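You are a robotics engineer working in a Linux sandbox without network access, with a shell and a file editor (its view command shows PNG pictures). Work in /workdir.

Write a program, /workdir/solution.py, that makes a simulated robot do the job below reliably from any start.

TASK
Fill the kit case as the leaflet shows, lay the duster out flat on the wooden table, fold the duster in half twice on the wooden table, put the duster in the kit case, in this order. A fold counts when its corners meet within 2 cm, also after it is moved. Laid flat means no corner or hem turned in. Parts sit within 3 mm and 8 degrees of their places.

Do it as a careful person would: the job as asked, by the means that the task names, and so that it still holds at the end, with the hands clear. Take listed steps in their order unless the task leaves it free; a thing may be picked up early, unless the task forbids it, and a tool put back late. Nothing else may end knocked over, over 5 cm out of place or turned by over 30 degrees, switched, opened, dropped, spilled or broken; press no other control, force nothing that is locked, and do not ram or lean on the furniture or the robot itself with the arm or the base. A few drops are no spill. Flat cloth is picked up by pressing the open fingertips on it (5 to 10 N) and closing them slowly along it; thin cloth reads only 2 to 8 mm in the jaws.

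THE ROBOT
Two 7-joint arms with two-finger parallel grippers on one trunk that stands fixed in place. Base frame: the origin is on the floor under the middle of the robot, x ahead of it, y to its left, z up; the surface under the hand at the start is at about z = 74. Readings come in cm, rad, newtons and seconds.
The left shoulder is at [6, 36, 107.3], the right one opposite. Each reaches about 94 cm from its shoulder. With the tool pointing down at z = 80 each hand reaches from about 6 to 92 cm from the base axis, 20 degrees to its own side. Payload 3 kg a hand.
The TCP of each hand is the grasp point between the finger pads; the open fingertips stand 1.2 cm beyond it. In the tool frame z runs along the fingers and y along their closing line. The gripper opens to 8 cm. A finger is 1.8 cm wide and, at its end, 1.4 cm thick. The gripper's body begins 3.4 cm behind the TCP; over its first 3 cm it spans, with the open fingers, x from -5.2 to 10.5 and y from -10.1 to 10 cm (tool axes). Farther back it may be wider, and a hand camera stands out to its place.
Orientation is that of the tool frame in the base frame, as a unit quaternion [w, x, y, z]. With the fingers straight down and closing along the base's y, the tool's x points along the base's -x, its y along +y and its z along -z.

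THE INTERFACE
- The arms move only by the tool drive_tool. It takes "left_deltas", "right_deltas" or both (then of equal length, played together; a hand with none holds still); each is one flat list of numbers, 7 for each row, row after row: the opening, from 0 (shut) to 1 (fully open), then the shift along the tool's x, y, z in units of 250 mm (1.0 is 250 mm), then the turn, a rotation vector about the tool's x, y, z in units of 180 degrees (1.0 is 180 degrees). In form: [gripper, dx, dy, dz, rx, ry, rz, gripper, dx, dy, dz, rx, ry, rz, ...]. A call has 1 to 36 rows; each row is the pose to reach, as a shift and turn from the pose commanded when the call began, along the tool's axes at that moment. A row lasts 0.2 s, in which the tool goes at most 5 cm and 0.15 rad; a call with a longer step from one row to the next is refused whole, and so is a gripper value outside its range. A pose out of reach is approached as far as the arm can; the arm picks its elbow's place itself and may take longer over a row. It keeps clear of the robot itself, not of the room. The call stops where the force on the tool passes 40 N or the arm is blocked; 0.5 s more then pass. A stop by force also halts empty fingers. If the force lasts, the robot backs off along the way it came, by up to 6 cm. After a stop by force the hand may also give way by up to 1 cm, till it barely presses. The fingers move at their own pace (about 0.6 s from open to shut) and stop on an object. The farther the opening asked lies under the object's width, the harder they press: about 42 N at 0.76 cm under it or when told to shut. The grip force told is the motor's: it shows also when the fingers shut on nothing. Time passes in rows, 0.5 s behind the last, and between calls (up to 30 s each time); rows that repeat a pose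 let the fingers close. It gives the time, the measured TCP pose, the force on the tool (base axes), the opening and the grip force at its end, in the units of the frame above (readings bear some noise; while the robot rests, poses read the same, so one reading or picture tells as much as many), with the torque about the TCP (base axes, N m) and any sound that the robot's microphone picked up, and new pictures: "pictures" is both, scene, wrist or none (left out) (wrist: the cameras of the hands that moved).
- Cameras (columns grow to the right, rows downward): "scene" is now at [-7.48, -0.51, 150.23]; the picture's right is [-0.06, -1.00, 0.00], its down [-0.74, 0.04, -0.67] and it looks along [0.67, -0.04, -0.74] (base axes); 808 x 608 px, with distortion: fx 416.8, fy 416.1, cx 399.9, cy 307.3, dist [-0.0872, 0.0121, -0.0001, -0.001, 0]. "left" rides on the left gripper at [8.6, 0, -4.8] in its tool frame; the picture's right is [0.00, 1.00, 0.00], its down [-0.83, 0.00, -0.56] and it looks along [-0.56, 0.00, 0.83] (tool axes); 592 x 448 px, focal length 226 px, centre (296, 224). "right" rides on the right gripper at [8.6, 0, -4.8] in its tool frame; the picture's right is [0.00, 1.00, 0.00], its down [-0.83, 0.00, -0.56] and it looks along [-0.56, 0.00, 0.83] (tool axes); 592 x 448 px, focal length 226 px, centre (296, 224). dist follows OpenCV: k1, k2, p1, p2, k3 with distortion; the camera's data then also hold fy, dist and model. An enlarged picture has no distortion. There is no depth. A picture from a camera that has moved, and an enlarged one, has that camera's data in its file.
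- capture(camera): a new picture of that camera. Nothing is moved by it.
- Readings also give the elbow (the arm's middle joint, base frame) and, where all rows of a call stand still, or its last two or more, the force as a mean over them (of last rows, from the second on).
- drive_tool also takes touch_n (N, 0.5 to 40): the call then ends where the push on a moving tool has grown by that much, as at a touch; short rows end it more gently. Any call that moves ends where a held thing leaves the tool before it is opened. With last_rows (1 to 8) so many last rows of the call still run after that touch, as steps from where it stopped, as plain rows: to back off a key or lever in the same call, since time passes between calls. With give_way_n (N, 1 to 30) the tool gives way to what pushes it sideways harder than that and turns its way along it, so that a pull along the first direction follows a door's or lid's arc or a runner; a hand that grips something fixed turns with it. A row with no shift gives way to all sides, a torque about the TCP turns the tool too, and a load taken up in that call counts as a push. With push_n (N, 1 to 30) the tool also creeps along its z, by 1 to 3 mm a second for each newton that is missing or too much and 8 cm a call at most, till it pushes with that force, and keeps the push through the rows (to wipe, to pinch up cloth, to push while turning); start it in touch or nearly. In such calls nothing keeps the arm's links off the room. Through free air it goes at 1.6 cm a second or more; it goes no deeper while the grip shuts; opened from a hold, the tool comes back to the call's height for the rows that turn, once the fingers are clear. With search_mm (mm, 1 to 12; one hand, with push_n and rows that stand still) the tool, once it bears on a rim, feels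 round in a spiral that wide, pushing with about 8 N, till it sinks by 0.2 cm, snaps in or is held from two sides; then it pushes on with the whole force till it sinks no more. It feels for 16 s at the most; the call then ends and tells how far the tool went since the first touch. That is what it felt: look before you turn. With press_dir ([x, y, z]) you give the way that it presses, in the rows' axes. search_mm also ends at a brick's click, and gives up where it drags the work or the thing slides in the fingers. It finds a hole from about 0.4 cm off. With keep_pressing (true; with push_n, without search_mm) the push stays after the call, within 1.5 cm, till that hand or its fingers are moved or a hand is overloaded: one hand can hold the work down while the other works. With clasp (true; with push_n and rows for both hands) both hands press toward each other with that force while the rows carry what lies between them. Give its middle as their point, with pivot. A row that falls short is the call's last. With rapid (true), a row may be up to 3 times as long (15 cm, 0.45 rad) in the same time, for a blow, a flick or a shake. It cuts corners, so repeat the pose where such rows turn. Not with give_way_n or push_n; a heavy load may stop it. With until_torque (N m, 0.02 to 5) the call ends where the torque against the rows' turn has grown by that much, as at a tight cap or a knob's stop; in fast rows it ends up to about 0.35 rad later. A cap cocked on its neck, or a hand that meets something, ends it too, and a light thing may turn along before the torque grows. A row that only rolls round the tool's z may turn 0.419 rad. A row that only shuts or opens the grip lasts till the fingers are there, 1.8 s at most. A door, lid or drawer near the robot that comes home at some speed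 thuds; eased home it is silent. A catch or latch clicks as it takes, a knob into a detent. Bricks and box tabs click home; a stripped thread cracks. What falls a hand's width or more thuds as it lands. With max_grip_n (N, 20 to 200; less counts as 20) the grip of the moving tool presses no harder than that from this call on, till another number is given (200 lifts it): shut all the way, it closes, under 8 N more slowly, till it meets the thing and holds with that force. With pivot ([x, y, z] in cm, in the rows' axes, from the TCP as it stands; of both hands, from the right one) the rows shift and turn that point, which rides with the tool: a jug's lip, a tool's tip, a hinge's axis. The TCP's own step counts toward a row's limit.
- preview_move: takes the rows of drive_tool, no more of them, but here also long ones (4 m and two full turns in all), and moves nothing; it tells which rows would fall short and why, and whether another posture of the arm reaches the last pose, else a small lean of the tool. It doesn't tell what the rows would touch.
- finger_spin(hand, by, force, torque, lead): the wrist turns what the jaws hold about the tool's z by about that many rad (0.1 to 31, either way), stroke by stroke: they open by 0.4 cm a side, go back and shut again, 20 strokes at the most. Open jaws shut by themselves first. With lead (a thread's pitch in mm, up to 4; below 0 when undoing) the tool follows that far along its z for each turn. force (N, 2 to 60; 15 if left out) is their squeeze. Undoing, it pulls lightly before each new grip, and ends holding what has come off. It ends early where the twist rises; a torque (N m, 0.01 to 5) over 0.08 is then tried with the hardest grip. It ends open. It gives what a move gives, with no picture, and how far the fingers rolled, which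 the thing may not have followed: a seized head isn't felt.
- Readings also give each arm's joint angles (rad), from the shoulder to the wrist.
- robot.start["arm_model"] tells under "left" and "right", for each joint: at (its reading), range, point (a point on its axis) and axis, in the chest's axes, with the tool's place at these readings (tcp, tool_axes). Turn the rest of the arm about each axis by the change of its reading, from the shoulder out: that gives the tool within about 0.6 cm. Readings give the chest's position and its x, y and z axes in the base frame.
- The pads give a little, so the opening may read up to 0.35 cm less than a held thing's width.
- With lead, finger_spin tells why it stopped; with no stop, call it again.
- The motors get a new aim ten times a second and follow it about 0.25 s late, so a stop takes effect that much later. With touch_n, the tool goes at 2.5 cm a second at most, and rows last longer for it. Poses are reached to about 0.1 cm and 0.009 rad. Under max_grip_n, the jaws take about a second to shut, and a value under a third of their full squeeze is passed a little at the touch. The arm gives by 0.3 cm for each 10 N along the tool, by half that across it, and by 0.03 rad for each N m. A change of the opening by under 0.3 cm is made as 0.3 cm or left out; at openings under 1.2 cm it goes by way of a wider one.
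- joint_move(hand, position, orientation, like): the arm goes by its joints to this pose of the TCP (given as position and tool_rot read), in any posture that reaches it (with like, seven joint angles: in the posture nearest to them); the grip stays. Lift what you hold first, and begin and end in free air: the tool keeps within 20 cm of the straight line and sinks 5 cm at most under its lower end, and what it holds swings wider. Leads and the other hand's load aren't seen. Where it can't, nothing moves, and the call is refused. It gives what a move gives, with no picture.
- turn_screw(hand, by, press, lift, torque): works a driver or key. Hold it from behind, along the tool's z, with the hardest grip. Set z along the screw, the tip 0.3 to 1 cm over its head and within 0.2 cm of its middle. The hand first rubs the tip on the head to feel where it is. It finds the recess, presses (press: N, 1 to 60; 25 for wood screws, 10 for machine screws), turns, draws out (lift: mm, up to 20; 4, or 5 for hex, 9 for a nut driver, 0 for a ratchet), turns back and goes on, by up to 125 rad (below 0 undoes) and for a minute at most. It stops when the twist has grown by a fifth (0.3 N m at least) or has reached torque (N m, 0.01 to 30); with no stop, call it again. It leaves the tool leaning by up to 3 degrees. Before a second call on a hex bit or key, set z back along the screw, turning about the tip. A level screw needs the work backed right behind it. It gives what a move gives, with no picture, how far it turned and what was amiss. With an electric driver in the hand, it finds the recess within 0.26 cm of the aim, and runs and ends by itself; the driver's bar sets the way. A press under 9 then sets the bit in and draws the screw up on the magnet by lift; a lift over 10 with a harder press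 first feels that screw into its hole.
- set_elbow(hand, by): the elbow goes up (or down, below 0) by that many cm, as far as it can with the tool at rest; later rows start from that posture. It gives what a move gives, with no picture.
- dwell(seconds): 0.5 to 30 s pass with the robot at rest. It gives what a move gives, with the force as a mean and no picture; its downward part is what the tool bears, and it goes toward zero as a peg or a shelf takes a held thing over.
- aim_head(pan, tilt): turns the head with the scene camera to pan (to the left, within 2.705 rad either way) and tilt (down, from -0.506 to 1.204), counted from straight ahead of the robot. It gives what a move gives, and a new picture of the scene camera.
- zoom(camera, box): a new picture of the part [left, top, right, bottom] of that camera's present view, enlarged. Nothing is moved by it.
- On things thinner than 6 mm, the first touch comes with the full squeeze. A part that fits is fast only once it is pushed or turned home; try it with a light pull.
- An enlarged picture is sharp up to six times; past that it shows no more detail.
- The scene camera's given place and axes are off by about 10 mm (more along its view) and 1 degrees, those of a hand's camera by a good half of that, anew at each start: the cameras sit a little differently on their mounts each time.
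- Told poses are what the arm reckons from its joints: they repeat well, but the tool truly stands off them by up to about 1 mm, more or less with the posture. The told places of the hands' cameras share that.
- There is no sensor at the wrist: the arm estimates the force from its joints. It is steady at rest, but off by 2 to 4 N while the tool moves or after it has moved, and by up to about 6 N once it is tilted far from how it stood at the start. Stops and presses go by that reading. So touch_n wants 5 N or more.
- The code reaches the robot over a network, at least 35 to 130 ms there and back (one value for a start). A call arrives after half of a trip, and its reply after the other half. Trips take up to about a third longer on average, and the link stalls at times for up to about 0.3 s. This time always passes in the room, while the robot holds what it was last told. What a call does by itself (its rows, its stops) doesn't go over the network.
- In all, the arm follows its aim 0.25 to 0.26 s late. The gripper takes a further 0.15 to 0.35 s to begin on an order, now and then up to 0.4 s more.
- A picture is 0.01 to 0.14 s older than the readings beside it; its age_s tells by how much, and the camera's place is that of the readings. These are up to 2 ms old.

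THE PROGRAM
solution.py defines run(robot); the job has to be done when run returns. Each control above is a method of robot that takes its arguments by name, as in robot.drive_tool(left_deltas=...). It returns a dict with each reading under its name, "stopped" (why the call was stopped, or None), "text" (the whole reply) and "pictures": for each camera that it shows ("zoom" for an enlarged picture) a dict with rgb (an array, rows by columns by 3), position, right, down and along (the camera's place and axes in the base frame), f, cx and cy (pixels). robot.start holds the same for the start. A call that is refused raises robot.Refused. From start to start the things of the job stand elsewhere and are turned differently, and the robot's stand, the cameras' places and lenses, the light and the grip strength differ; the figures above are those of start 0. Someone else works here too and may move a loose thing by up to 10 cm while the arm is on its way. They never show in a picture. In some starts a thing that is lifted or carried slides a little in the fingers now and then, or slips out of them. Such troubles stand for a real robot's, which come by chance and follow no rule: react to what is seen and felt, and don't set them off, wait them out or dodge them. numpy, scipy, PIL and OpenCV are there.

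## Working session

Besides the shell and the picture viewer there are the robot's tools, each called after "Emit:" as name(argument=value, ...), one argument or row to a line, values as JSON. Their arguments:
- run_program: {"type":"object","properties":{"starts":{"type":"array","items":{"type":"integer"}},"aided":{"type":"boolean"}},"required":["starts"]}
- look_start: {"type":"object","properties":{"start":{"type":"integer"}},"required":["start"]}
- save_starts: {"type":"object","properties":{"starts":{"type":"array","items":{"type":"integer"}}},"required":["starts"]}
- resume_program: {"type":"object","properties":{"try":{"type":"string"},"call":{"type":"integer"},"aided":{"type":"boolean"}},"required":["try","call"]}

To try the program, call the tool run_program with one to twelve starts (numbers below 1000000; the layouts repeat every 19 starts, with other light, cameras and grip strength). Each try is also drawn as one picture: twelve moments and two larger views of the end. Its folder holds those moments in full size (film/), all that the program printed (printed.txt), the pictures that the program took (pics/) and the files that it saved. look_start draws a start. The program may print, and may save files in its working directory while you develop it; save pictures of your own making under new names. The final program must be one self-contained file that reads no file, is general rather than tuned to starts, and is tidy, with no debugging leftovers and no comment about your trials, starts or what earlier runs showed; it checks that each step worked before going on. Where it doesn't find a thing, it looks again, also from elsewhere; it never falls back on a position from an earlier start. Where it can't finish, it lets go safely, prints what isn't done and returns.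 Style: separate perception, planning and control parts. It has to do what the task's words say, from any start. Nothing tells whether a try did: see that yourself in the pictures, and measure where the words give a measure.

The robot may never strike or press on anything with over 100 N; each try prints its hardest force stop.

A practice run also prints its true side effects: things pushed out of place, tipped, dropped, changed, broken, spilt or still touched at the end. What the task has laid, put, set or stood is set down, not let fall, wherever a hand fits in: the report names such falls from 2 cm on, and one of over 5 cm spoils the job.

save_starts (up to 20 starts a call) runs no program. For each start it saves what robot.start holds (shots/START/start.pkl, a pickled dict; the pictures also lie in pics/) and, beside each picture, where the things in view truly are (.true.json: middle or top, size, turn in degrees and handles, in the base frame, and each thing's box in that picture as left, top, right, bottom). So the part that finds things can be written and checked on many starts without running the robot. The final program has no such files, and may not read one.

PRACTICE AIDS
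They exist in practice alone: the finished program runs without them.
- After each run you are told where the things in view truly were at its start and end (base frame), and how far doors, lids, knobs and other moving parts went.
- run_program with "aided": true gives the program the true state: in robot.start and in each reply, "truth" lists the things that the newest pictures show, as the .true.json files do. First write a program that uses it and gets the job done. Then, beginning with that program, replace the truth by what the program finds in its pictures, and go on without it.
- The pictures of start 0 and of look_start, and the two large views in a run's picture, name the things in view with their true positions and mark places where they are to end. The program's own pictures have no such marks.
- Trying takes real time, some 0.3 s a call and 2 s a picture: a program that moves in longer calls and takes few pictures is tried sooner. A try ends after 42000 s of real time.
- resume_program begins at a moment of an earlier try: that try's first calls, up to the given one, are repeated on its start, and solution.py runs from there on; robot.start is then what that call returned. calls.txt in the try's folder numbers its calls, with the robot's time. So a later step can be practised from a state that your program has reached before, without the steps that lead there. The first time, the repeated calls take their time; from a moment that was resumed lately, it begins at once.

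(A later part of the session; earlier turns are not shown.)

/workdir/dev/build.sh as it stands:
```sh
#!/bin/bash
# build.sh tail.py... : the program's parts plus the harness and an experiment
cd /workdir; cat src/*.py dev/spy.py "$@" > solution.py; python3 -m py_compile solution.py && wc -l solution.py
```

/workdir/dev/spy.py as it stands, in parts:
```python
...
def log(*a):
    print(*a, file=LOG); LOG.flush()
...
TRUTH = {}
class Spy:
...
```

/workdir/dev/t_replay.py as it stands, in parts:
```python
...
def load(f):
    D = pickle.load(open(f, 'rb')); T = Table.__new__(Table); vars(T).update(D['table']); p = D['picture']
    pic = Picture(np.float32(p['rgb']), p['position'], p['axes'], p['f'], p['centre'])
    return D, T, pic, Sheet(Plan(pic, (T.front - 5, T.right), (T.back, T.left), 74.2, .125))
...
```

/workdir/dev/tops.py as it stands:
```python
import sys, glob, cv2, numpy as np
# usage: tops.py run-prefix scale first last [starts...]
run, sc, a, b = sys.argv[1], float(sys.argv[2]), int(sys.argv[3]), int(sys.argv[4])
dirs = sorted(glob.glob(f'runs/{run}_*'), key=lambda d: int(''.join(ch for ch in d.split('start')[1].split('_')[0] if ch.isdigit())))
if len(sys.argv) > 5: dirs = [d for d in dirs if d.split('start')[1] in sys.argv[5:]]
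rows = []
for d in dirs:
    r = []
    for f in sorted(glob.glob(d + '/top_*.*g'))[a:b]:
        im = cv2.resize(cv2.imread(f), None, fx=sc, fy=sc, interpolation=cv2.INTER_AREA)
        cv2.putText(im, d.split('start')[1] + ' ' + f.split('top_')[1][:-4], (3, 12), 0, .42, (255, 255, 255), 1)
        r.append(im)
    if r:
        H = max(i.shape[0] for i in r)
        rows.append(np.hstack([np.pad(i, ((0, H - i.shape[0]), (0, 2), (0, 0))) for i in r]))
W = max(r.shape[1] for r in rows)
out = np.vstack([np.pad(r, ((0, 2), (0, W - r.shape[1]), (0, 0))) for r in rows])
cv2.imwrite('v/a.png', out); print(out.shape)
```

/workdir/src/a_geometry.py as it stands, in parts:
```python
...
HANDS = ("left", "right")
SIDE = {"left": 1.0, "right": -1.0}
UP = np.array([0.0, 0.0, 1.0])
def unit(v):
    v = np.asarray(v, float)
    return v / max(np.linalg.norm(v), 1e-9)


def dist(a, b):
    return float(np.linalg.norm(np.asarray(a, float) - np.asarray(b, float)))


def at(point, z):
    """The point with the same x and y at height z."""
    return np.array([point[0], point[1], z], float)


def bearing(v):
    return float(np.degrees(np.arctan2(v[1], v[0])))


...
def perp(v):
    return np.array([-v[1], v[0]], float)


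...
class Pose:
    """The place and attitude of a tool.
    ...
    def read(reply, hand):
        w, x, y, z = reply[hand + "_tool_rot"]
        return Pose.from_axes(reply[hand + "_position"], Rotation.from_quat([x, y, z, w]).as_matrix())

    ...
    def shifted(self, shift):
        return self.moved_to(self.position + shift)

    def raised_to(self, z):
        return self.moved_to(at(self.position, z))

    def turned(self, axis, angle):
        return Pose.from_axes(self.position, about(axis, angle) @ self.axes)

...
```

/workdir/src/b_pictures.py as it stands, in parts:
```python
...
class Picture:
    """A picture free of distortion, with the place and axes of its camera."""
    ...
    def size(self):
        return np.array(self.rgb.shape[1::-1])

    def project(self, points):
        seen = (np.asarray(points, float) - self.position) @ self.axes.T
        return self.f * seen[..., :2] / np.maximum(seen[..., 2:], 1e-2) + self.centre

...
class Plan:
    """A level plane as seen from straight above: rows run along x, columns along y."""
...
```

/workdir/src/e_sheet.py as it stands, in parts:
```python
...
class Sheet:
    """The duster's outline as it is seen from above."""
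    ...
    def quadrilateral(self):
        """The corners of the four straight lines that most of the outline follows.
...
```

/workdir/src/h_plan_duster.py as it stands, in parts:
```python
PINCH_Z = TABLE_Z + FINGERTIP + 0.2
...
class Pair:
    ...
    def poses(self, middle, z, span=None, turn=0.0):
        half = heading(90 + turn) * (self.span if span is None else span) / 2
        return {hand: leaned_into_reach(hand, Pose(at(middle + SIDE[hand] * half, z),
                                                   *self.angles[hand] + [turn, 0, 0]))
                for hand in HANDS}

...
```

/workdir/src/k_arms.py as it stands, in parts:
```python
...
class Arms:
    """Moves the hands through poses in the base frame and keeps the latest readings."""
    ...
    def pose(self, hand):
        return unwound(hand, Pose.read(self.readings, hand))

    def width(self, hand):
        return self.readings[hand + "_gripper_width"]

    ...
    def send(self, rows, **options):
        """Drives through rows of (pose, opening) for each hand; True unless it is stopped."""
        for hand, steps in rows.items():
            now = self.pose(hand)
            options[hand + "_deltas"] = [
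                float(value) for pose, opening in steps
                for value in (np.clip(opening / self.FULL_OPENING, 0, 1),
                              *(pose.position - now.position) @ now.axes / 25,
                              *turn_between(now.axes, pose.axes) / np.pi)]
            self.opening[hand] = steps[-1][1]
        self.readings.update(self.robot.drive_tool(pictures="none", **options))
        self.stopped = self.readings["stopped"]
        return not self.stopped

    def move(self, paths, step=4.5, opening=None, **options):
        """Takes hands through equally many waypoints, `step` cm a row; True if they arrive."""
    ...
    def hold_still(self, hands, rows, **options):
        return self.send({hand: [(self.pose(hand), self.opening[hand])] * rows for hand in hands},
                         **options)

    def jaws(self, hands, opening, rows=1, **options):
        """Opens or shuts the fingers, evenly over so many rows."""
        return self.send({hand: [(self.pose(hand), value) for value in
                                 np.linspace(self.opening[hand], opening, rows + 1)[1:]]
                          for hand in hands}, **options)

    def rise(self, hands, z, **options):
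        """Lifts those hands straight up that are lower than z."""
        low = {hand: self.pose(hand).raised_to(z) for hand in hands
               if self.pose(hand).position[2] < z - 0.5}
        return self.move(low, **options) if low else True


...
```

```bash
cd /workdir; cat src/c_case.py; python3 - <<'E'
import json,glob
t=json.load(open('shots/0/pics/000_scene.true.json')) if glob.glob('shots/0/pics/000_scene.true.json') else None
print(glob.glob('shots/0/*'),glob.glob('shots/0/*/*'))
print(json.dumps(t)[:4000])
E
```

```text
# The kit case, measured from its middle: x runs from the tray to the rack of sockets.
RACK_Z = TABLE_Z + 4.0
CASE_HALF = np.array([15.0, 10.8])
RIM_Z = TABLE_Z + 2.6
TRAY_MIDDLE = np.array([-4.3, 0.0])
TRAY_HALF = np.array([10.2, 10.3])
TRAY_Z = TABLE_Z + 0.4
ROW_X = 11.23
HOLES = {"bottle": (8.2, 1.65), "tube": (4.1, 1.25), "tin": (-0.3, 1.95), "brush": (-4.5, 1.0)}
SLOT = (np.array([ROW_X, -8.4]), np.array([2.95, 0.9]))
LABEL = (np.array([7.38, 0.0]), np.array([0.66, 4.5]))
RACK_LOW, RACK_HIGH = np.array([6.3, -10.4]), np.array([14.5, 10.4])


class Case:
    def __init__(self, x, y, yaw):
        self.middle, self.yaw = np.array([x, y]), yaw

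    def place(self, local, z=RACK_Z):
        local = np.asarray(local, float)[..., :2]
        flat = self.middle + local @ about(UP, self.yaw)[:2, :2].T
        return np.concatenate([flat, np.full_like(flat[..., :1], z)], -1)

    def local(self, points):
        return (np.asarray(points, float)[..., :2] - self.middle) @ about(UP, self.yaw)[:2, :2]

    def socket(self, name, z=RACK_Z):
        return self.place([ROW_X, HOLES[name][0]] if name in HOLES else SLOT[0], z)

    def rack_corners(self):
        return self.place(list(itertools.product(*zip(RACK_LOW, RACK_HIGH))))

    def edges(self, names):
        """Points on the named sockets' and the label's edges; normals point to the bright side."""
        points, normals = [], []
        ring = np.array([heading(a) for a in range(0, 360, 10)])
        for name in names:
            if name in HOLES:
                points.append([ROW_X, HOLES[name][0]] + HOLES[name][1] * ring)
                normals.append(ring)
        for (middle, half), sign in [(LABEL, -1)] + [(SLOT, 1)] * ("cartridge" in names):
            for normal in (heading(a) for a in range(0, 360, 90)):
                spread = np.linspace(-0.8, 0.8, 10)[:, None] * perp(normal)
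                points.append(middle + (normal + spread) * half)
                normals.append(np.tile(sign * normal, (10, 1)))
        return self.place(np.vstack(points)), Case(0, 0, self.yaw).place(np.vstack(normals), 0)


ALL_SOCKETS = (*HOLES, "cartridge")


def match_rack(picture, low, high, cell, yaws):
    """The case whose rack best matches the picture between `low` and `high`, and the match."""
    plan = Plan(picture, low, high, RACK_Z, cell)
    grey = brightness(plan.rgb)
    best = (-1.0, None)
    for yaw in yaws:
        frame = Case(0, 0, yaw)
        corners = frame.rack_corners()[:, :2]
        origin = corners.min(0)
        spans = (np.arange(a, b, cell) for a, b in zip(origin, corners.max(0)))
        local = frame.local(np.stack(np.meshgrid(*spans, indexing="ij"), -1))
        model = np.full(local.shape[:2], 0.5, np.float32)
        for y, radius in HOLES.values():
            model[np.linalg.norm(local - [ROW_X, y], axis=-1) < radius] = 0.15
        for (middle, half), shade in ((SLOT, 0.15), (LABEL, 0.7)):
            model[np.all(np.abs(local - middle) < half, axis=-1)] = shade
        inside = np.all((local > RACK_LOW) & (local < RACK_HIGH), axis=-1).astype(np.float32)
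        scores = cv2.matchTemplate(grey, model, cv2.TM_CCOEFF_NORMED, mask=inside)
        scores[~np.isfinite(scores) | (scores > 1)] = 0
        if scores.max() > best[0]:
            shift = np.array(np.unravel_index(scores.argmax(), scores.shape)) * cell
            best = (float(scores.max()), Case(*(plan.low + shift - origin), yaw))
    return best[1], best[0]


def edge_misfit(picture, points, traced):
    """How far (cm) the model's points lie from the edges traced for them."""
    pixels, across, scale, strength = traced
    misfit = ((picture.project(points) - pixels) * across).sum(1) / scale
    return misfit[strength > 0.25 * np.percentile(strength, 70)]


def trace_rack(picture, guess):
    """The edges of the empty rack in a picture whose camera is only roughly known."""
    corners = guess.rack_corners()[:, :2]
    case, score = match_rack(picture, corners.min(0) - 4, corners.max(0) + 4, 0.12, [guess.yaw])
    if score < 0.6:
        return None
    points, normals = case.edges(ALL_SOCKETS)
    grey, mount = brightness(picture.rgb), np.zeros(6)
    for reach in (0.6, 0.3, 0.2):
        traced = trace_edges(picture.remounted(mount), grey, points, normals, reach)
        mount = optimize.least_squares(
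            lambda m: np.r_[edge_misfit(picture.remounted(m), points, traced) / 0.02,
                            m / [3, 3, 3, 0.1, 0.1, 0.1]], mount, loss="soft_l1").x
    return traced


def calibrate(views, guess, fixed=False):
    """The camera's mount and the case's place from (picture, traced edges) of several poses.

    With `fixed`, the case is known to stand at `guess`. Also returns the typical misfit in cm.
    """
    start = np.array([*guess.middle, guess.yaw])
    leeway = np.r_[[0.5] * 3, [0.012] * 3, [0.01] * 3 if fixed else [5.0] * 3]

    def misfits(q):
        points = Case(*(start + q[6:])).edges(ALL_SOCKETS)[0]
        return np.concatenate([edge_misfit(picture.remounted(q[:6]), points, traced)
                               for picture, traced in views])

    q = optimize.least_squares(lambda q: np.r_[misfits(q) / 0.1, q / leeway], np.zeros(9),
                               loss="soft_l1", x_scale=leeway).x
    return q[:6], Case(*(start + q[6:])), float(np.median(np.abs(misfits(q))))


def refine_case(picture, case, names, reach=0.5):
    """The case shifted so that the named empty sockets fit the picture, or None if they don't."""
    grey = brightness(picture.rgb)
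    for reach in (reach, 0.25, 0.15):
        points, normals = case.edges(names)
        traced = trace_edges(picture, grey, points, normals, reach)
        if np.count_nonzero(traced[3]) < 25:
            return None
        fit = optimize.least_squares(
            lambda s: edge_misfit(picture, points + np.r_[s, 0], traced) / 0.02, np.zeros(2),
            loss="cauchy")
        case = Case(*(case.middle + fit.x), case.yaw)
    return case if np.median(np.abs(fit.fun)) < 2.5 else None
['shots/0/start.pkl', 'shots/0/pics'] ['shots/0/pics/000_scene.png', 'shots/0/pics/000_left.json', 'shots/0/pics/000_left.png', 'shots/0/pics/000_scene.json', 'shots/0/pics/000_scene.true.json', 'shots/0/pics/000_right.true.json', 'shots/0/pics/000_right.png', 'shots/0/pics/000_left.true.json', 'shots/0/pics/000_right.json']
{"time_s": 0.0, "things": [{"name": "contact fluid bottle", "centre": [50.6, -56.9, 78.3], "size": [3.1, 3.1, 8.6], "yaw": -3.0, "tilt": 0, "foot_top_z": [74.0, 82.6], "box": [612, 315, 636, 347]}, {"name": "swab tube", "centre": [69.2, -50.6, 78.3], "size": [2.4, 2.4, 8.6], "yaw": 2.0, "tilt": 0, "foot_top_z": [74.0, 82.6], "box": [564, 260, 584, 291]}, {"name": "polish tin", "centre": [42.2, -56.1, 76.8], "size": [3.7, 3.7, 5.6], "yaw": 97.0, "tilt": 0, "foot_top_z": [74.0, 79.6], "box": [620, 349, 648, 378]}, {"name": "dust brush", "centre": [64.4, -53.1, 77.8], "size": [1.9, 1.9, 7.6], "yaw": -86.0, "tilt": 0, "foot_top_z": [74.0, 81.6], "box": [580, 277, 597, 303]}, {"name": "cleaning cartridge", "centre": [83.7, -44.5, 77.3], "size": [5.8, 1.7, 6.6], "yaw": -151.0, "tilt": 0, "foot_top_z": [74.0, 80.6], "box": [524, 228, 548, 259]}, {"name": "duster", "centre": [63.3, 26.4, 76.1], "corners": [[51.3, 28.1, 74.8], [65.8, 17.2, 75.7], [71.8, 19.9, 74.3], [66.7, 36.3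, 76.2]], "top_z": 80.1, "own_corners": [[58.1, 19.7, 74.2], [51.3, 28.1, 74.8], [67.1, 22.5, 79.4], [64.8, 20.5, 74.1]], "lies_open": 0.21, "box": [232, 281, 309, 348]}, {"name": "wooden table", "top": [70.0, -6.5, 74.0], "size": [112.0, 68.0], "yaw": 90.0}, {"name": "kit case", "top": [50.7, -34.0, 74.4], "size": [20.6, 20.4], "yaw": 90.0}, {"name": "leaflet", "centre": [87.5, -15.6, 87.3], "size": [42.0, 19.3, 26.5], "yaw": -93.0, "tilt": 0, "foot_top_z": [74.0, 100.5], "box": [354, 151, 519, 268]}, {"name": "kit case", "centre": [55.0, -34.0, 76.0], "size": [21.6, 30.0, 4.0], "yaw": -90.0, "tilt": 0, "foot_top_z": [74.0, 78.0], "box": [467, 275, 589, 386]}]}
```

View /workdir/start0/pics/000_scene.png

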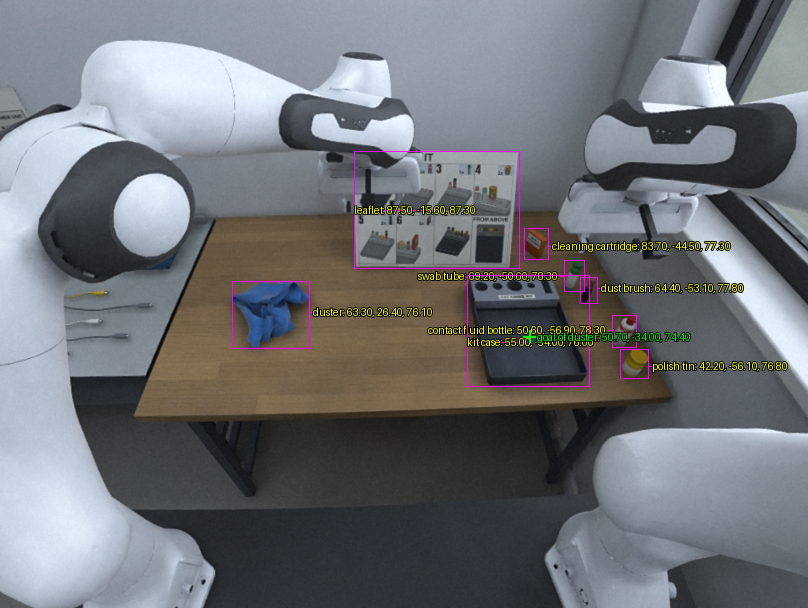

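```bash
cd /workdir; ls runs/011_start6 runs/011_start18; python3 dev/tops.py 011 0.6 0 20 6 18; grep -E "LOOK|TWO|FOLD|SCOOP|UNDONE" runs/011_start6/log.txt | cut -c1-250
```

```text
runs/011_start18:
calls.txt
film
film.png
log.txt
look01.pkl
look02.pkl
look03.pkl
look04.pkl
look05.pkl
look06.pkl
look07.pkl
look08.pkl
look09.pkl
look10.pkl
look11.pkl
look12.pkl
look13.pkl
look14.pkl
pics
printed.txt
solution.py
top_01_x.jpg
top_02_drag.jpg
top_03_aq.jpg
top_04_hem.jpg
top_05_hem.jpg
top_06_hem.jpg
top_07_hem.jpg
top_08_hem.jpg
top_09_hem.jpg
top_10_fold1.jpg
top_11_fold2.jpg
top_12_carry.jpg
top_13_carry.jpg
top_14_carry.jpg

runs/011_start6:
calls.txt
film
film.png
log.txt
look01.pkl
look02.pkl
look03.pkl
look04.pkl
look05.pkl
look06.pkl
look07.pkl
look08.pkl
pics
printed.txt
solution.py
top_01_x.jpg
top_02_drag.jpg
top_03_aq.jpg
top_04_hem.jpg
top_05_hem.jpg
top_06_hem.jpg
top_07_hem.jpg
top_08_fold1.jpg
(504, 3528, 3)
LOOK 1 x t 37.7 call 29 area 231 short 13.5 ([[65.5, 28.8, 74.4], [56.9, 30.0, 74.6], [72.0, 30.8, 79.5], [80.8, 29.2, 74.1]], 0.22, 80.7)
LOOK 2 drag t 63.8 call 40 area 358 short 10.8 ([[53.1, 21.0, 74.1], [54.3, 36.1, 74.9], [51.6, 18.6, 74.1], [62.3, 4.8, 74.5]], 0.34, 78.2)
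LOOK 3 aq t 94.3 call 52 area 570 short 8.6 ([[50.8, 10.8, 74.1], [47.7, 29.0, 74.2], [63.8, 19.5, 75.8], [51.5, -8.8, 74.1]], 0.53, 78.0)
LOOK 4 hem t 123.5 call 64 area 1015 short 1.8 ([[46.3, -6.1, 74.1], [51.1, 26.2, 74.1], [78.8, 24.3, 75.9], [79.4, -7.8, 74.3]], 0.92, 76.4)
LOOK 5 hem t 159.9 call 77 area 896 short 3.6 ([[45.0, -8.9, 74.2], [69.3, -8.6, 74.1], [69.9, 24.0, 74.1], [49.2, 20.7, 74.4]], 0.83, 76.1)
LOOK 6 hem t 199.3 call 95 area 1080 short 0.8 ([[40.5, -2.8, 74.1], [73.1, -10.7, 74.1], [80.5, 21.3, 74.1], [48.5, 29.6, 74.1]], 0.99, 74.9)
LOOK 7 hem t 236.1 call 108 area 1086 short 0.6 ([[41.3, -8.4, 74.1], [74.8, -8.0, 74.1], [74.5, 24.5, 74.1], [41.3, 24.9, 74.1]], 0.99, 75.1)
LOOK 8 fold1 t 268.7 call 119 area 545 short 10.3 ([[63.9, -8.0, 74.1], [64.3, -7.7, 74.1], [64.0, 25.1, 74.5], [63.7, 25.7, 74.6]], 0.5, 75.5)
FOLD1 [ 0.5 33.1 33.7 32.8 33.4  0.7]
TWO 0 6.0 6.5 9 10 0.29
UNDONE [ 1.  32.  33.6 31.  32.6  1.6]
TWO 1 4.0 8.0 9 10 0.32
UNDONE [ 1.3 29.5 31.1 28.2 29.8  1.6]
TWO 2 2.0 6.5 9 4 0.32
UNDONE [ 1.7 30.4 32.1 28.7 30.4  1.7]
TWO 3 8.3 6.5 15 10 0.32
UNDONE [ 1.8 30.7 32.5 28.9 30.7  1.8]
TWO 4 6.0 6.5 9 10 0.32
UNDONE [ 2.  30.2 32.2 28.2 30.2  2. ]
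TWO 5 6.0 5.0 15 4 0.29
UNDONE [ 2.2 30.3 32.3 28.1 30.1  2. ]
TWO 6 4.0 5.0 9 4 0.29
UNDONE [ 2.1 30.3 32.3 28.2 30.2  2. ]
TWO 7 2.0 5.0 9 10 0.29
UNDONE [ 2.2 28.9 31.  26.7 28.8  2.1]
```

```bash
cd /workdir; grep -E "^(FOLD2|SCOOP|TWO)" runs/011_*/log.txt | cut -c1-150 | awk -F: '{print substr($1,10,8), $2}' | grep -vE "TWO .* 0\.[0-3][0-9]?$"; grep -E "FOLD2|CARRY" runs/010_*/log.txt | cut -c1-170; python3 dev/tops.py 011 0.7 10 14 18
```

```text
start0/l TWO 3 8.3 6.5 9 4 0.94
start0/l FOLD2 8.3 6.5 wipe 1 [ 5.8 14.2 13.3 13.8  9.6 23.1]
start0/l SCOOP 0 2.5 9 0 0.2 0.18 [ 5.9 15.4 19.6 12.  15.4 23.5]
start0/l SCOOP 1 2.5 9 0 0.23 0.23 [ 8.4 14.7 17.1  6.8  8.8  6.3]
start0/l SCOOP 2 2.5 5 6 0.26 0.26 [ 8.3 11.4 12.7  8.8  4.9 12.4]
start17/ TWO 7 6.0 5.0 15 10 0.64
start17/ FOLD2 6.0 5.0 wipe 1 [10.4 11.   3.5  0.9  9.6 10. ]
start17/ SCOOP 0 2.5 5 0 0.25 0.25 [ 8.  10.8  4.7  3.4  8.3  9.8]
start17/ SCOOP 1 2.5 9 0 0.22 0.22 [8.  9.4 3.5 4.8 9.8 9.4]
start17/ SCOOP 2 3.5 9 0 0.28 0.25 [13.1 19.3 11.  14.3 14.1 10.2]
start18/ TWO 0 2.0 5.0 5 4 0.46
start18/ TWO 1 8.3 8.0 5 10 0.46
start18/ TWO 2 6.0 8.0 15 10 0.49
start18/ FOLD2 6.0 8.0 wipe 1 [0.1 1.5 0.4 1.6 0.3 1.8]
start18/ SCOOP 3.5 9 6 missed
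start18/ SCOOP 3.5 9 6 missed
start18/ SCOOP 2.5 9 6 missed
start3/l TWO 3 8.3 8.0 15 4 0.41
start7/l TWO 1 4.0 6.5 15 10 1.1
start7/l TWO 2 8.3 6.5 9 10 0.46
start7/l FOLD2 8.3 6.5 wipe 0 [4.2 6.5 5.1 3.8 1.7 2.1]
start7/l SCOOP 0 3.5 5 0 0.31 0.31 [3.8 5.9 4.5 5.3 3.4 1.9]
start7/l SCOOP 1 2.5 5 6 0.37 0.37 [3.4 9.4 7.9 6.7 5.1 1.6]
start7/l SCOOP 2 3.5 5 6 0.33 0.33 [3.5 6.4 4.7 6.9 5.1 1.8]
runs/010_start1/log.txt:FOLD2 {'skew': 30, 'rows': 8, 'grip': 25, 'wipe': 0} [2.6 2.3 6.  0.3 5.  4.9]
runs/010_start11/log.txt:FOLD2 {'skew': 0, 'rows': 4, 'grip': 0, 'wipe': 0} [ 6.2 17.6 13.6 12.5 17.  21. ]
runs/010_start15/log.txt:FOLD2 {'skew': 30, 'rows': 8, 'grip': 25, 'wipe': 1} [0.7 1.  1.6 1.  1.3 2.3]
runs/010_start16/log.txt:FOLD2 {'skew': 30, 'rows': 8, 'grip': 0, 'wipe': 0} [0.5 1.9 1.3 1.6 1.2 2.8]
runs/010_start18/log.txt:FOLD2 {'skew': 30, 'rows': 4, 'grip': 25, 'wipe': 0} [14.6 12.3  1.1 19.8 14.3 11.3]
runs/010_start2/log.txt:FOLD2 {'skew': 0, 'rows': 8, 'grip': 0, 'wipe': 1} [3.1 5.2 2.1 2.6 2.  3.2]
runs/010_start3/log.txt:FOLD2 {'skew': 0, 'rows': 8, 'grip': 25, 'wipe': 1} [22.4 15.6 14.5 17.2 20.   3.1]
runs/010_start9/log.txt:FOLD2 {'skew': 0, 'rows': 4, 'grip': 25, 'wipe': 0} [15.9 19.4  3.7 21.  17.  16.2]
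(293, 1172, 3)
```

View /workdir/v/a.png

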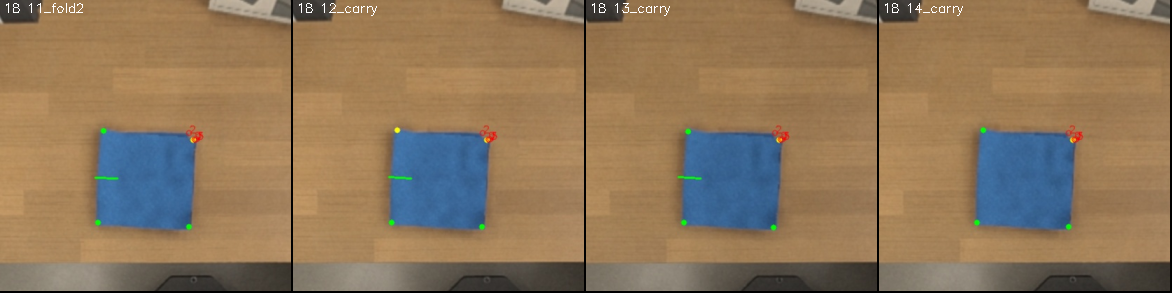

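```bash
cd /workdir; cat > dev/r.py <<'E'
class Lab:
    """Helpers for experiments resumed from an earlier run."""
    def __init__(s, robot):
        s.robot = Spy(robot); s.arms = Arms(s.robot); s.n = 0
    def corners(s):
        s.robot.capture(camera='scene'); return np.array(TRUTH['duster']['own_corners'])
    def save(s, rgb, tag):
        s.n += 1; cv2.imwrite(f'top_{s.n:02d}_{tag}.jpg', cv2.resize(np.ascontiguousarray(rgb[..., ::-1]), (400, 300), interpolation=cv2.INTER_AREA))
    def snap(s, h, tag, box=(186, 200, 406, 366)):
        s.save(s.robot.zoom(camera=h, box=list(box))['pictures']['zoom']['rgb'], tag)
    def scene(s, point, tag, half=18, cam='scene'):
        pic = Picture.read(s.robot.capture(camera=cam)['pictures'][cam]); c = pic.project(point); r = half * pic.f / dist(pic.position, point)
        box = [int(v) for v in (max(c[0] - r * 1.33, 0), max(c[1] - r, 0), min(c[0] + r * 1.33, pic.size[0]), min(c[1] + r, pic.size[1]))]
        s.snap(cam, tag, box)
    def top(s, tag, xy, h='left'):
        a = s.arms; a.rise(HANDS, 88); o = HANDS[1 - HANDS.index(h)]
        a.move({o: Pose((40, SIDE[o] * 35, 108)), h: Pose((xy[0] - 2, xy[1], 106), 0, 25)}, opening=8)
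        plan = Plan(Picture.read(s.robot.capture(camera=h)['pictures'][h]), (xy[0] - 16.5, xy[1] - 22), (xy[0] + 16.5, xy[1] + 22), 74.3, .11)
        im = np.uint8(np.clip(plan.rgb, 0, 255))[::-1, ::-1].copy()
        for p in TRUTH['duster']['own_corners']: cv2.circle(im, (int(im.shape[1] - 1 - (p[1] - plan.low[1]) / .11), int(im.shape[0] - 1 - (p[0] - plan.low[0]) / .11)), 3, (255, 0, 0), 1)
        s.save(im, tag); log('TOP', tag, TRUTH['duster']['own_corners'], mismatch(), TRUTH['duster']['top_z']); return Sheet(plan)
    def grasp(s, poses, opening, still=0, push=7, rows=6, tag='', snaps=True):
        a = s.arms; H = list(poses); still = still if isinstance(still, dict) else {h: still for h in H}
        a.move({h: [p.raised_to(max(a.pose(h).position[2], 82)), p.raised_to(79)] for h, p in poses.items()}, opening=opening)
        a.move({h: p.shifted(UP * .6) for h, p in poses.items()}, step=1.5)
        a.hold_still(H, 4, push_n=push); z = [a.pose(h).position[2] for h in H]
        for part, (lo, hi) in enumerate(((0, .5), (.5, 1))):
            if snaps: s.snap(H[-1], f'{tag}{part}')
            a.send({h: [(p.shifted(p.axes[:, 1] * still[h] * opening / 2 * sh).raised_to(a.pose(h).position[2]), opening * (1 - sh)) for sh in list(np.linspace(lo, hi, rows // 2 + 1)[1:]) + [hi]] for h, p in poses.items()}, push_n=push)
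        a.jaws(H, 0.0)
        if snaps: s.snap(H[-1], tag + 'shut')
        a.move({h: a.pose(h).shifted(UP) for h in H})
        log('GRASP', tag, z, [a.width(h) for h in H])
    def drop(s, H, opening=3.5):
        s.arms.jaws(H, opening); s.arms.rise(H, 82, step=2.5)
def mismatch():
    c = np.array(TRUTH['duster']['own_corners'])[:, :2]
    return np.array([[dist(a, b) for b in c] for a in c])[np.triu_indices(4, 1)].round(1)
def run(robot):
    lab = Lab(robot)
    try: experiment(lab, lab.arms)
    except Exception: log(traceback.format_exc()); print('crashed')
E
cat > dev/r1.py <<'E'
def experiment(L, a):
    a.move({'left': Pose((36, 44, 110))})
    def test(pose, opening, still, tag, push=7):
        L.grasp({'right': pose}, opening, still, push, tag=tag)
        p = a.pose('right'); a.move({'right': p.shifted(UP * 4)}, step=1.5); L.scene(p.position + UP * 2, tag + 'up', 9); log('UP', tag, a.width('right'), L.corners().tolist())
        a.move({'right': p.shifted(-UP * .6)}, step=1.5); L.drop(['right'], opening)
    C = L.corners()[:, :2]; c = (C[0] + C[1]) / 2
    test(Pose(at(c + unit([-1, 1]) * 2.5, PINCH_Z - .2), 135), 8, 0, 'straddle')
    C = L.corners()[:, :2]; c = C.mean(0)
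    test(Pose(at((c[0] - 1.6, c[1]), PINCH_Z), 90, 0, 0), 5, 1, 'edge')
    test(Pose(at((48.3, c[1]), PINCH_Z), 0), 7, 0, 'crease')
E
dev/build.sh dev/r.py dev/r1.py
cat > dev/last.sh <<'E'
#!/bin/bash
# montage and log of the newest run: last.sh cols width
cd /workdir; d=$(ls -d runs/* | tail -1); echo $d; grep -vE "^   #" $d/log.txt | cut -c1-230; grep -E "STOP|short" $d/log.txt | cut -c1-260 | head; python3 dev/mont.py v/a.png ${1:-4} ${2:-300} $d/top_*.jpg
E
chmod +x dev/last.sh; cat dev/mont.py
```

```text
1292 solution.py
import sys, cv2, numpy as np
# usage: mont.py out cols width files...
out, cols, w = sys.argv[1], int(sys.argv[2]), int(sys.argv[3])
ims = []
for f in sys.argv[4:]:
    im = cv2.imread(f)
    h = int(w * .7568)
    s = min(w / im.shape[1], h / im.shape[0])
    im = cv2.resize(im, None, fx=s, fy=s, interpolation=cv2.INTER_AREA if s < 1 else cv2.INTER_CUBIC)
    c = np.zeros((h, w, 3), np.uint8); c[:im.shape[0], :im.shape[1]] = im[:h, :w]
    p = f.split('/')
    cv2.putText(c, (p[1] + ' ' if len(p) > 2 else '') + p[-1][:-4], (5, 15), 0, .5, (0, 255, 255), 1)
    ims.append(c)
while len(ims) % cols: ims.append(np.zeros_like(ims[0]))
cv2.imwrite(out, np.vstack([np.hstack(ims[k:k + cols]) for k in range(0, len(ims), cols)]))
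```

Emit:
resume_program(
  try="011_start6",
  call=119,
  aided=true,
)

```text
start 6: the program ran to its end; ended at 336 s after 54 calls; force stops 0; side effects: none; picture: runs/012_start6/film.png
truly, at the start (base frame, cm): contact fluid bottle middle [81.4, -53.9, 78.3], turned -150.0 degrees; swab tube middle [53.0, -52.8, 78.3], turned 63.0 degrees; polish tin middle [65.0, -51.5, 76.8], turned -90.0 degrees; dust brush middle [59.9, -44.9, 77.8], turned -106.0 degrees; cleaning cartridge middle [81.2, -42.0, 77.3], turned 61.0 degrees; duster middle [69.0, 32.7, 76.3], its own corners [[65.5, 28.8, 74.4], [56.9, 30.0, 74.6], [72.0, 30.8, 79.5], [80.8, 29.2, 74.1]], 22% lying open; wooden table top [75.0, -1.5, 74.0], turned 90.0 degrees; kit case top [55.7, -29.0, 74.4], turned 90.0 degrees; kit case middle [60.0, -29.0, 76.0], turned -90.0 degrees; leaflet middle [92.5, -11.2, 87.3], turned -92.0 degrees
truly, at the end (base frame, cm): contact fluid bottle middle [81.4, -53.9, 78.3], turned -150.0 degrees; swab tube middle [53.0, -52.8, 78.3], turned 63.0 degrees; polish tin middle [65.0, -51.5, 76.8], turned -90.0 degrees; dust brush middle [59.9, -44.9, 77.8], turned -106.0 degrees; cleaning cartridge middle [81.2, -42.0, 77.3], turned 61.0 degrees; duster middle [53.3, 7.8, 74.4], its own corners [[61.5, -7.6, 74.1], [61.4, -7.5, 74.8], [60.8, 22.7, 74.2], [60.0, 24.8, 74.9]], 48% lying open; wooden table top [75.0, -1.5, 74.0], turned 90.0 degrees; kit case top [55.7, -29.0, 74.4], turned 90.0 degrees; kit case middle [60.0, -29.0, 76.0], turned -90.0 degrees
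```

```bash
cd /workdir; dev/last.sh 4 330
```

```text
runs/012_start6
GRASP straddle [np.float64(75.22)] [0.38]
UP straddle 0.38 [[63.3, -7.1, 78.7], [62.8, -6.7, 79.8], [64.7, 23.2, 74.4], [64.5, 23.9, 74.5]]
GRASP edge [np.float64(75.42)] [0.26]
UP edge 0.26 [[63.9, -7.1, 74.1], [64.2, -7.1, 74.9], [64.8, 20.8, 74.1], [64.2, 23.4, 74.9]]
GRASP crease [np.float64(75.4)] [0.38]
UP crease 0.38 [[60.7, -6.9, 74.1], [60.8, -6.7, 75.0], [59.8, 21.8, 74.2], [58.7, 24.0, 74.9]]
```

View /workdir/v/a.png

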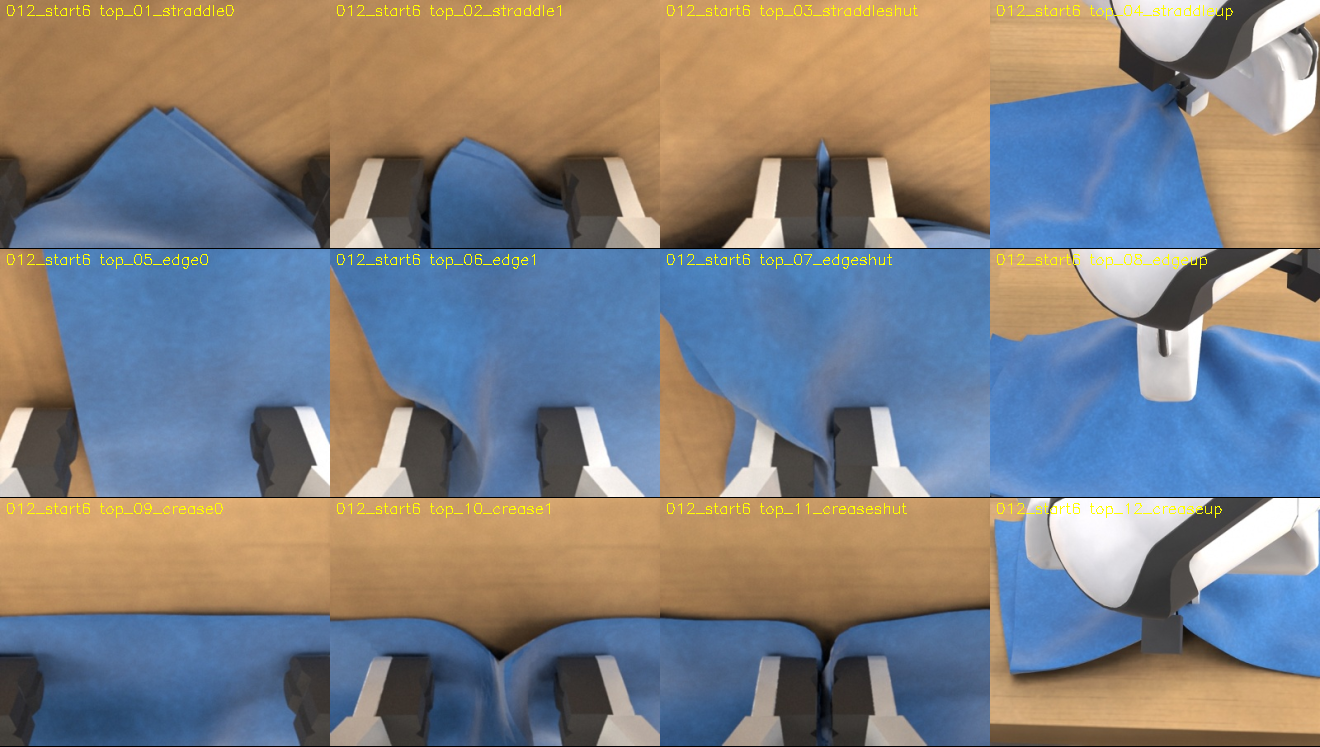

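```bash
cd /workdir
cat > dev/r2.py <<'E'
def experiment(L, a):
    a.move({'left': Pose((40, 50, 96), -60, 35)})
    C = L.corners()[:, :2]; c = C.mean(0)
    p = Pose(at((48.5, c[1]), PINCH_Z), 0, 0)
    L.grasp({'right': p}, 8, 0, 7, tag='crease', snaps=False)
    a.move({'right': p.raised_to(86)}, step=1.5); L.scene(at(p.position, 80), 'half', 16)
    hang = Pose((54, -6, 99.5), 0, 0)
    a.move({'right': [p.raised_to(99.5), hang]}, step=2); L.scene(hang.position - UP * 11, 'hang', 16); L.scene(hang.position - UP * 11, 'hangL', 16, 'left'); log('HANG', L.corners().tolist())
    hang = Pose((54, -6, 99.5), 0, -35)
    a.move({'right': hang}, step=2); L.scene(hang.position - UP * 11, 'hang2', 16); L.scene(hang.position - UP * 11, 'hang2L', 16, 'left'); log('HANG', L.corners().tolist())
    a.move({'left': Pose((36, 48, 112))})
    a.move({'right': [Pose((54, y, z), 0, pitch) for y, z, pitch in ((-5, 95, -35), (-2, 93, -35), (14, 77, -20))]}, step=1.5)
    L.drop(['right']); L.top('fold2', (55, 4))
E
dev/build.sh dev/r.py dev/r2.py
```

```text
1294 solution.py
```

Emit:
resume_program(
  try="011_start6",
  call=119,
  aided=true,
)

```text
start 6: the program ran to its end; ended at 298 s after 18 calls; force stops 0; side effects: duster is still touched; picture: runs/013_start6/film.png
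truly, at the start (base frame, cm): contact fluid bottle middle [81.4, -53.9, 78.3], turned -150.0 degrees; swab tube middle [53.0, -52.8, 78.3], turned 63.0 degrees; polish tin middle [65.0, -51.5, 76.8], turned -90.0 degrees; dust brush middle [59.9, -44.9, 77.8], turned -106.0 degrees; cleaning cartridge middle [81.2, -42.0, 77.3], turned 61.0 degrees; duster middle [69.0, 32.7, 76.3], its own corners [[65.5, 28.8, 74.4], [56.9, 30.0, 74.6], [72.0, 30.8, 79.5], [80.8, 29.2, 74.1]], 22% lying open; wooden table top [75.0, -1.5, 74.0], turned 90.0 degrees; kit case top [55.7, -29.0, 74.4], turned 90.0 degrees; kit case middle [60.0, -29.0, 76.0], turned -90.0 degrees; leaflet middle [92.5, -11.2, 87.3], turned -92.0 degrees
truly, at the end (base frame, cm): contact fluid bottle middle [81.4, -53.9, 78.3], turned -150.0 degrees; swab tube middle [53.0, -52.8, 78.3], turned 63.0 degrees; polish tin middle [65.0, -51.5, 76.8], turned -90.0 degrees; dust brush middle [59.9, -44.9, 77.8], turned -106.0 degrees; cleaning cartridge middle [81.2, -42.0, 77.3], turned 61.0 degrees; duster middle [56.9, -6.1, 89.8], its own corners [[60.2, -5.3, 78.8], [57.1, -8.2, 79.5], [59.5, -2.6, 80.0], [59.0, -3.4, 79.2]], 12% lying open; wooden table top [75.0, -1.5, 74.0], turned 90.0 degrees; kit case top [55.7, -29.0, 74.4], turned 90.0 degrees; grey supply plug middle [61.0, 65.9, 74.6], turned -180.0 degrees; kit case middle [60.0, -29.0, 76.0], turned -90.0 degrees; red phono plug middle [56.0, 79.0, 74.6], turned -180.0 degrees; grey supply plug middle [71.0, 63.9, 74.6], turned -180.0 degrees; leaflet middle [92.5, -11.2, 87.3], turned -92.0 degrees; white phono plug middle [66.0, 75.0, 74.6], turned -180.0 degrees
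crashed
```

```bash
cd /workdir; dev/last.sh 3 400
```

```text
runs/013_start6
GRASP crease [np.float64(75.4)] [0.45]
Traceback (most recent call last):
  File "solution.py", line 1280, in run
    try: experiment(lab, lab.arms)
         ~~~~~~~~~~^^^^^^^^^^^^^^^
  File "solution.py", line 1289, in experiment
    a.move({'right': [p.raised_to(99.5), hang]}, step=2); L.scene(hang.position - UP * 11, 'hang', 16); L.scene(hang.position - UP * 11, 'hangL', 16, 'left'); log('HANG', L.corners().tolist())
                                                                                                        ~~~~~~~^^^^^^^^^^^^^^^^^^^^^^^^^^^^^^^^^^^^^^^^^^^^^^
  File "solution.py", line 1253, in scene
    s.snap(cam, tag, box)
    ~~~~~~^^^^^^^^^^^^^^^
  File "solution.py", line 1249, in snap
    s.save(s.robot.zoom(camera=h, box=list(box))['pictures']['zoom']['rgb'], tag)
           ~~~~~~~~~~~~^^^^^^^^^^^^^^^^^^^^^^^^^
  File "solution.py", line 1206, in call
    rep = getattr(s.robot, name)(**k); s.n += 1; s.note(rep); s.time = rep.get('time', s.time)
Refused: 1039 is not a number from 0 to 448
```

View /workdir/v/a.png

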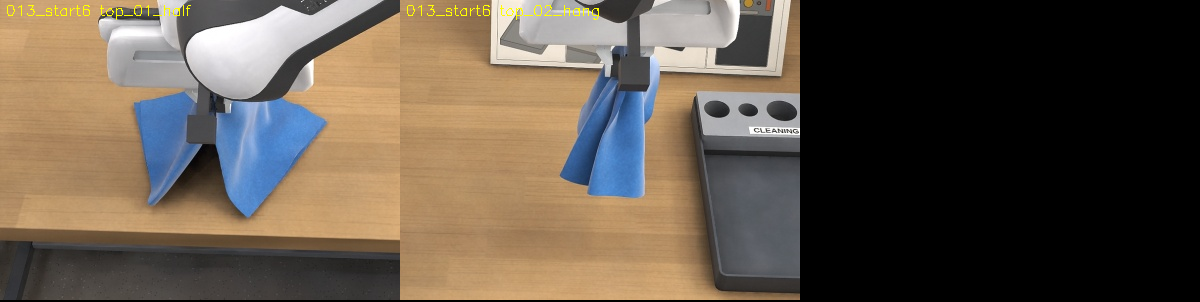

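```bash
cd /workdir
cat > dev/r3.py <<'E'
def experiment(L, a):
    sheet = L.top('before', (55, 18))
    for kind in ('along', 'scoop'):
        Q = sheet.quadrilateral(); e = (Q[1] + Q[2]) / 2; out = unit(perp(Q[1] - Q[2])); out *= np.sign(out[1]); log(Q, e, out)
        if kind == 'along':
            p = Pose(at(e - out * .8, PINCH_Z), bearing(out) - 180); L.grasp({'left': p}, 6, 0, 7, tag=kind)
            a.move({'left': p.shifted(at(-out * 1.5, 8))}, step=1.5); L.scene(at(sheet.middle, 78), kind + 'up', 15)
            a.move({'left': [p.shifted(at(out * 5, 8)), p.shifted(at(out * 9, .5))]}, step=1.5)
            q = a.pose('left'); a.send({'left': [(q.shifted(q.axes[:, 0] * .03 * k), 6.3 * sh) for k, sh in enumerate((0, 0, .2, .4, .6, .8, 1))]}, push_n=4)
            a.rise(['left'], 82); sheet = L.top(kind + 'done', sheet.middle + out * 7)
        else:
            D = 3.5; p = Pose(at(e - out * (D - .7) / 2, PINCH_Z + .1), bearing(out) - 90, 0, 0).turned(np.cross(UP, at(out, 0)), 4)
            L.grasp({'left': p}, D + .7, -1, 7, tag=kind); p = a.pose('left')
            a.move({'left': [p.shifted(at(-out * 4, 10)), p.shifted(at(-out * 20, 18))]}, step=2); L.scene(at(p.position[:2] - out * 20, 85), kind + 'up', 15); log('HANG', L.corners().tolist())
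            a.move({'left': [p.shifted(at(-out * y, z)) for y, z in ((20, 14), (18.5, 11.5), (15.5, 9.5), (4, .3))]}, step=1.5)
            L.drop(['left'], 3); sheet = L.top(kind + 'done', sheet.middle - out * 4)
E
dev/build.sh dev/r.py dev/r3.py
```

```text
1297 solution.py
```

Emit:
resume_program(
  try="011_start18",
  call=171,
  aided=true,
)

```text
start 18: the program ran to its end; ended at 458 s after 41 calls; force stops 0; side effects: none; picture: runs/014_start18/film.png
truly, at the start (base frame, cm): contact fluid bottle middle [49.8, -52.6, 78.3], turned 2.0 degrees; swab tube middle [55.3, -47.7, 78.3], turned -1.0 degrees; polish tin middle [65.5, -45.5, 76.8], turned -148.0 degrees; dust brush middle [71.5, -51.6, 77.8], turned -113.0 degrees; cleaning cartridge middle [43.4, -51.3, 77.3], turned 74.0 degrees; duster middle [71.9, 35.1, 76.4], its own corners [[70.0, 30.2, 74.4], [61.2, 33.1, 74.1], [71.1, 33.9, 79.6], [83.7, 32.9, 74.1]], 21% lying open; wooden table top [75.0, -1.5, 74.0], turned 90.0 degrees; kit case top [55.7, -29.0, 74.4], turned 90.0 degrees; kit case middle [60.0, -29.0, 76.0], turned -90.0 degrees
truly, at the end (base frame, cm): contact fluid bottle middle [49.8, -52.6, 78.3], turned 2.0 degrees; swab tube middle [55.3, -47.7, 78.3], turned -1.0 degrees; polish tin middle [65.5, -45.5, 76.8], turned -148.0 degrees; dust brush middle [71.5, -51.6, 77.8], turned -113.0 degrees; cleaning cartridge middle [43.4, -51.3, 77.3], turned 74.0 degrees; duster middle [56.3, 22.1, 75.2], its own corners [[64.3, 15.0, 74.1], [60.2, 15.3, 76.2], [62.7, 18.8, 74.1], [64.4, 15.4, 74.1]], 23% lying open; wooden table top [75.0, -1.5, 74.0], turned 90.0 degrees; kit case top [55.7, -29.0, 74.4], turned 90.0 degrees; kit case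 middle [60.0, -29.0, 76.0], turned -90.0 degrees
```

```bash
cd /workdir; dev/last.sh 4 330
```

```text
runs/014_start18
TOP before [[62.1, 9.6, 74.7], [62.0, 9.5, 74.9], [63.2, 10.6, 74.1], [62.1, 9.2, 74.7]] [0.1 1.5 0.4 1.6 0.3 1.8] 76.4
[[63.34  9.49]
 [64.26 26.23]
 [47.67 27.09]
 [46.69 10.39]] [55.97 26.66] [0.05 1.  ]
GRASP along [np.float64(75.77)] [0.22]
TOP alongdone [[63.0, 18.4, 74.8], [62.1, 20.8, 74.6], [64.0, 19.5, 74.1], [63.0, 18.1, 74.8]] [2.6 1.5 0.3 2.3 2.8 1.7] 77.1
[[64.1  18.3 ]
 [64.21 36.02]
 [47.95 34.96]
 [47.87 18.91]] [56.08 35.49] [-0.07  1.  ]
GRASP scoop [np.float64(75.46)] [0.35]
HANG [[62.5, 10.9, 77.7], [59.2, 8.1, 80.8], [62.1, 13.5, 77.5], [62.7, 11.7, 77.4]]
TOP scoopdone [[64.3, 15.0, 74.1], [60.2, 15.3, 76.2], [62.7, 18.8, 74.1], [64.4, 15.4, 74.1]] [4.1 4.1 0.4 4.3 4.2 3.8] 77.5
```

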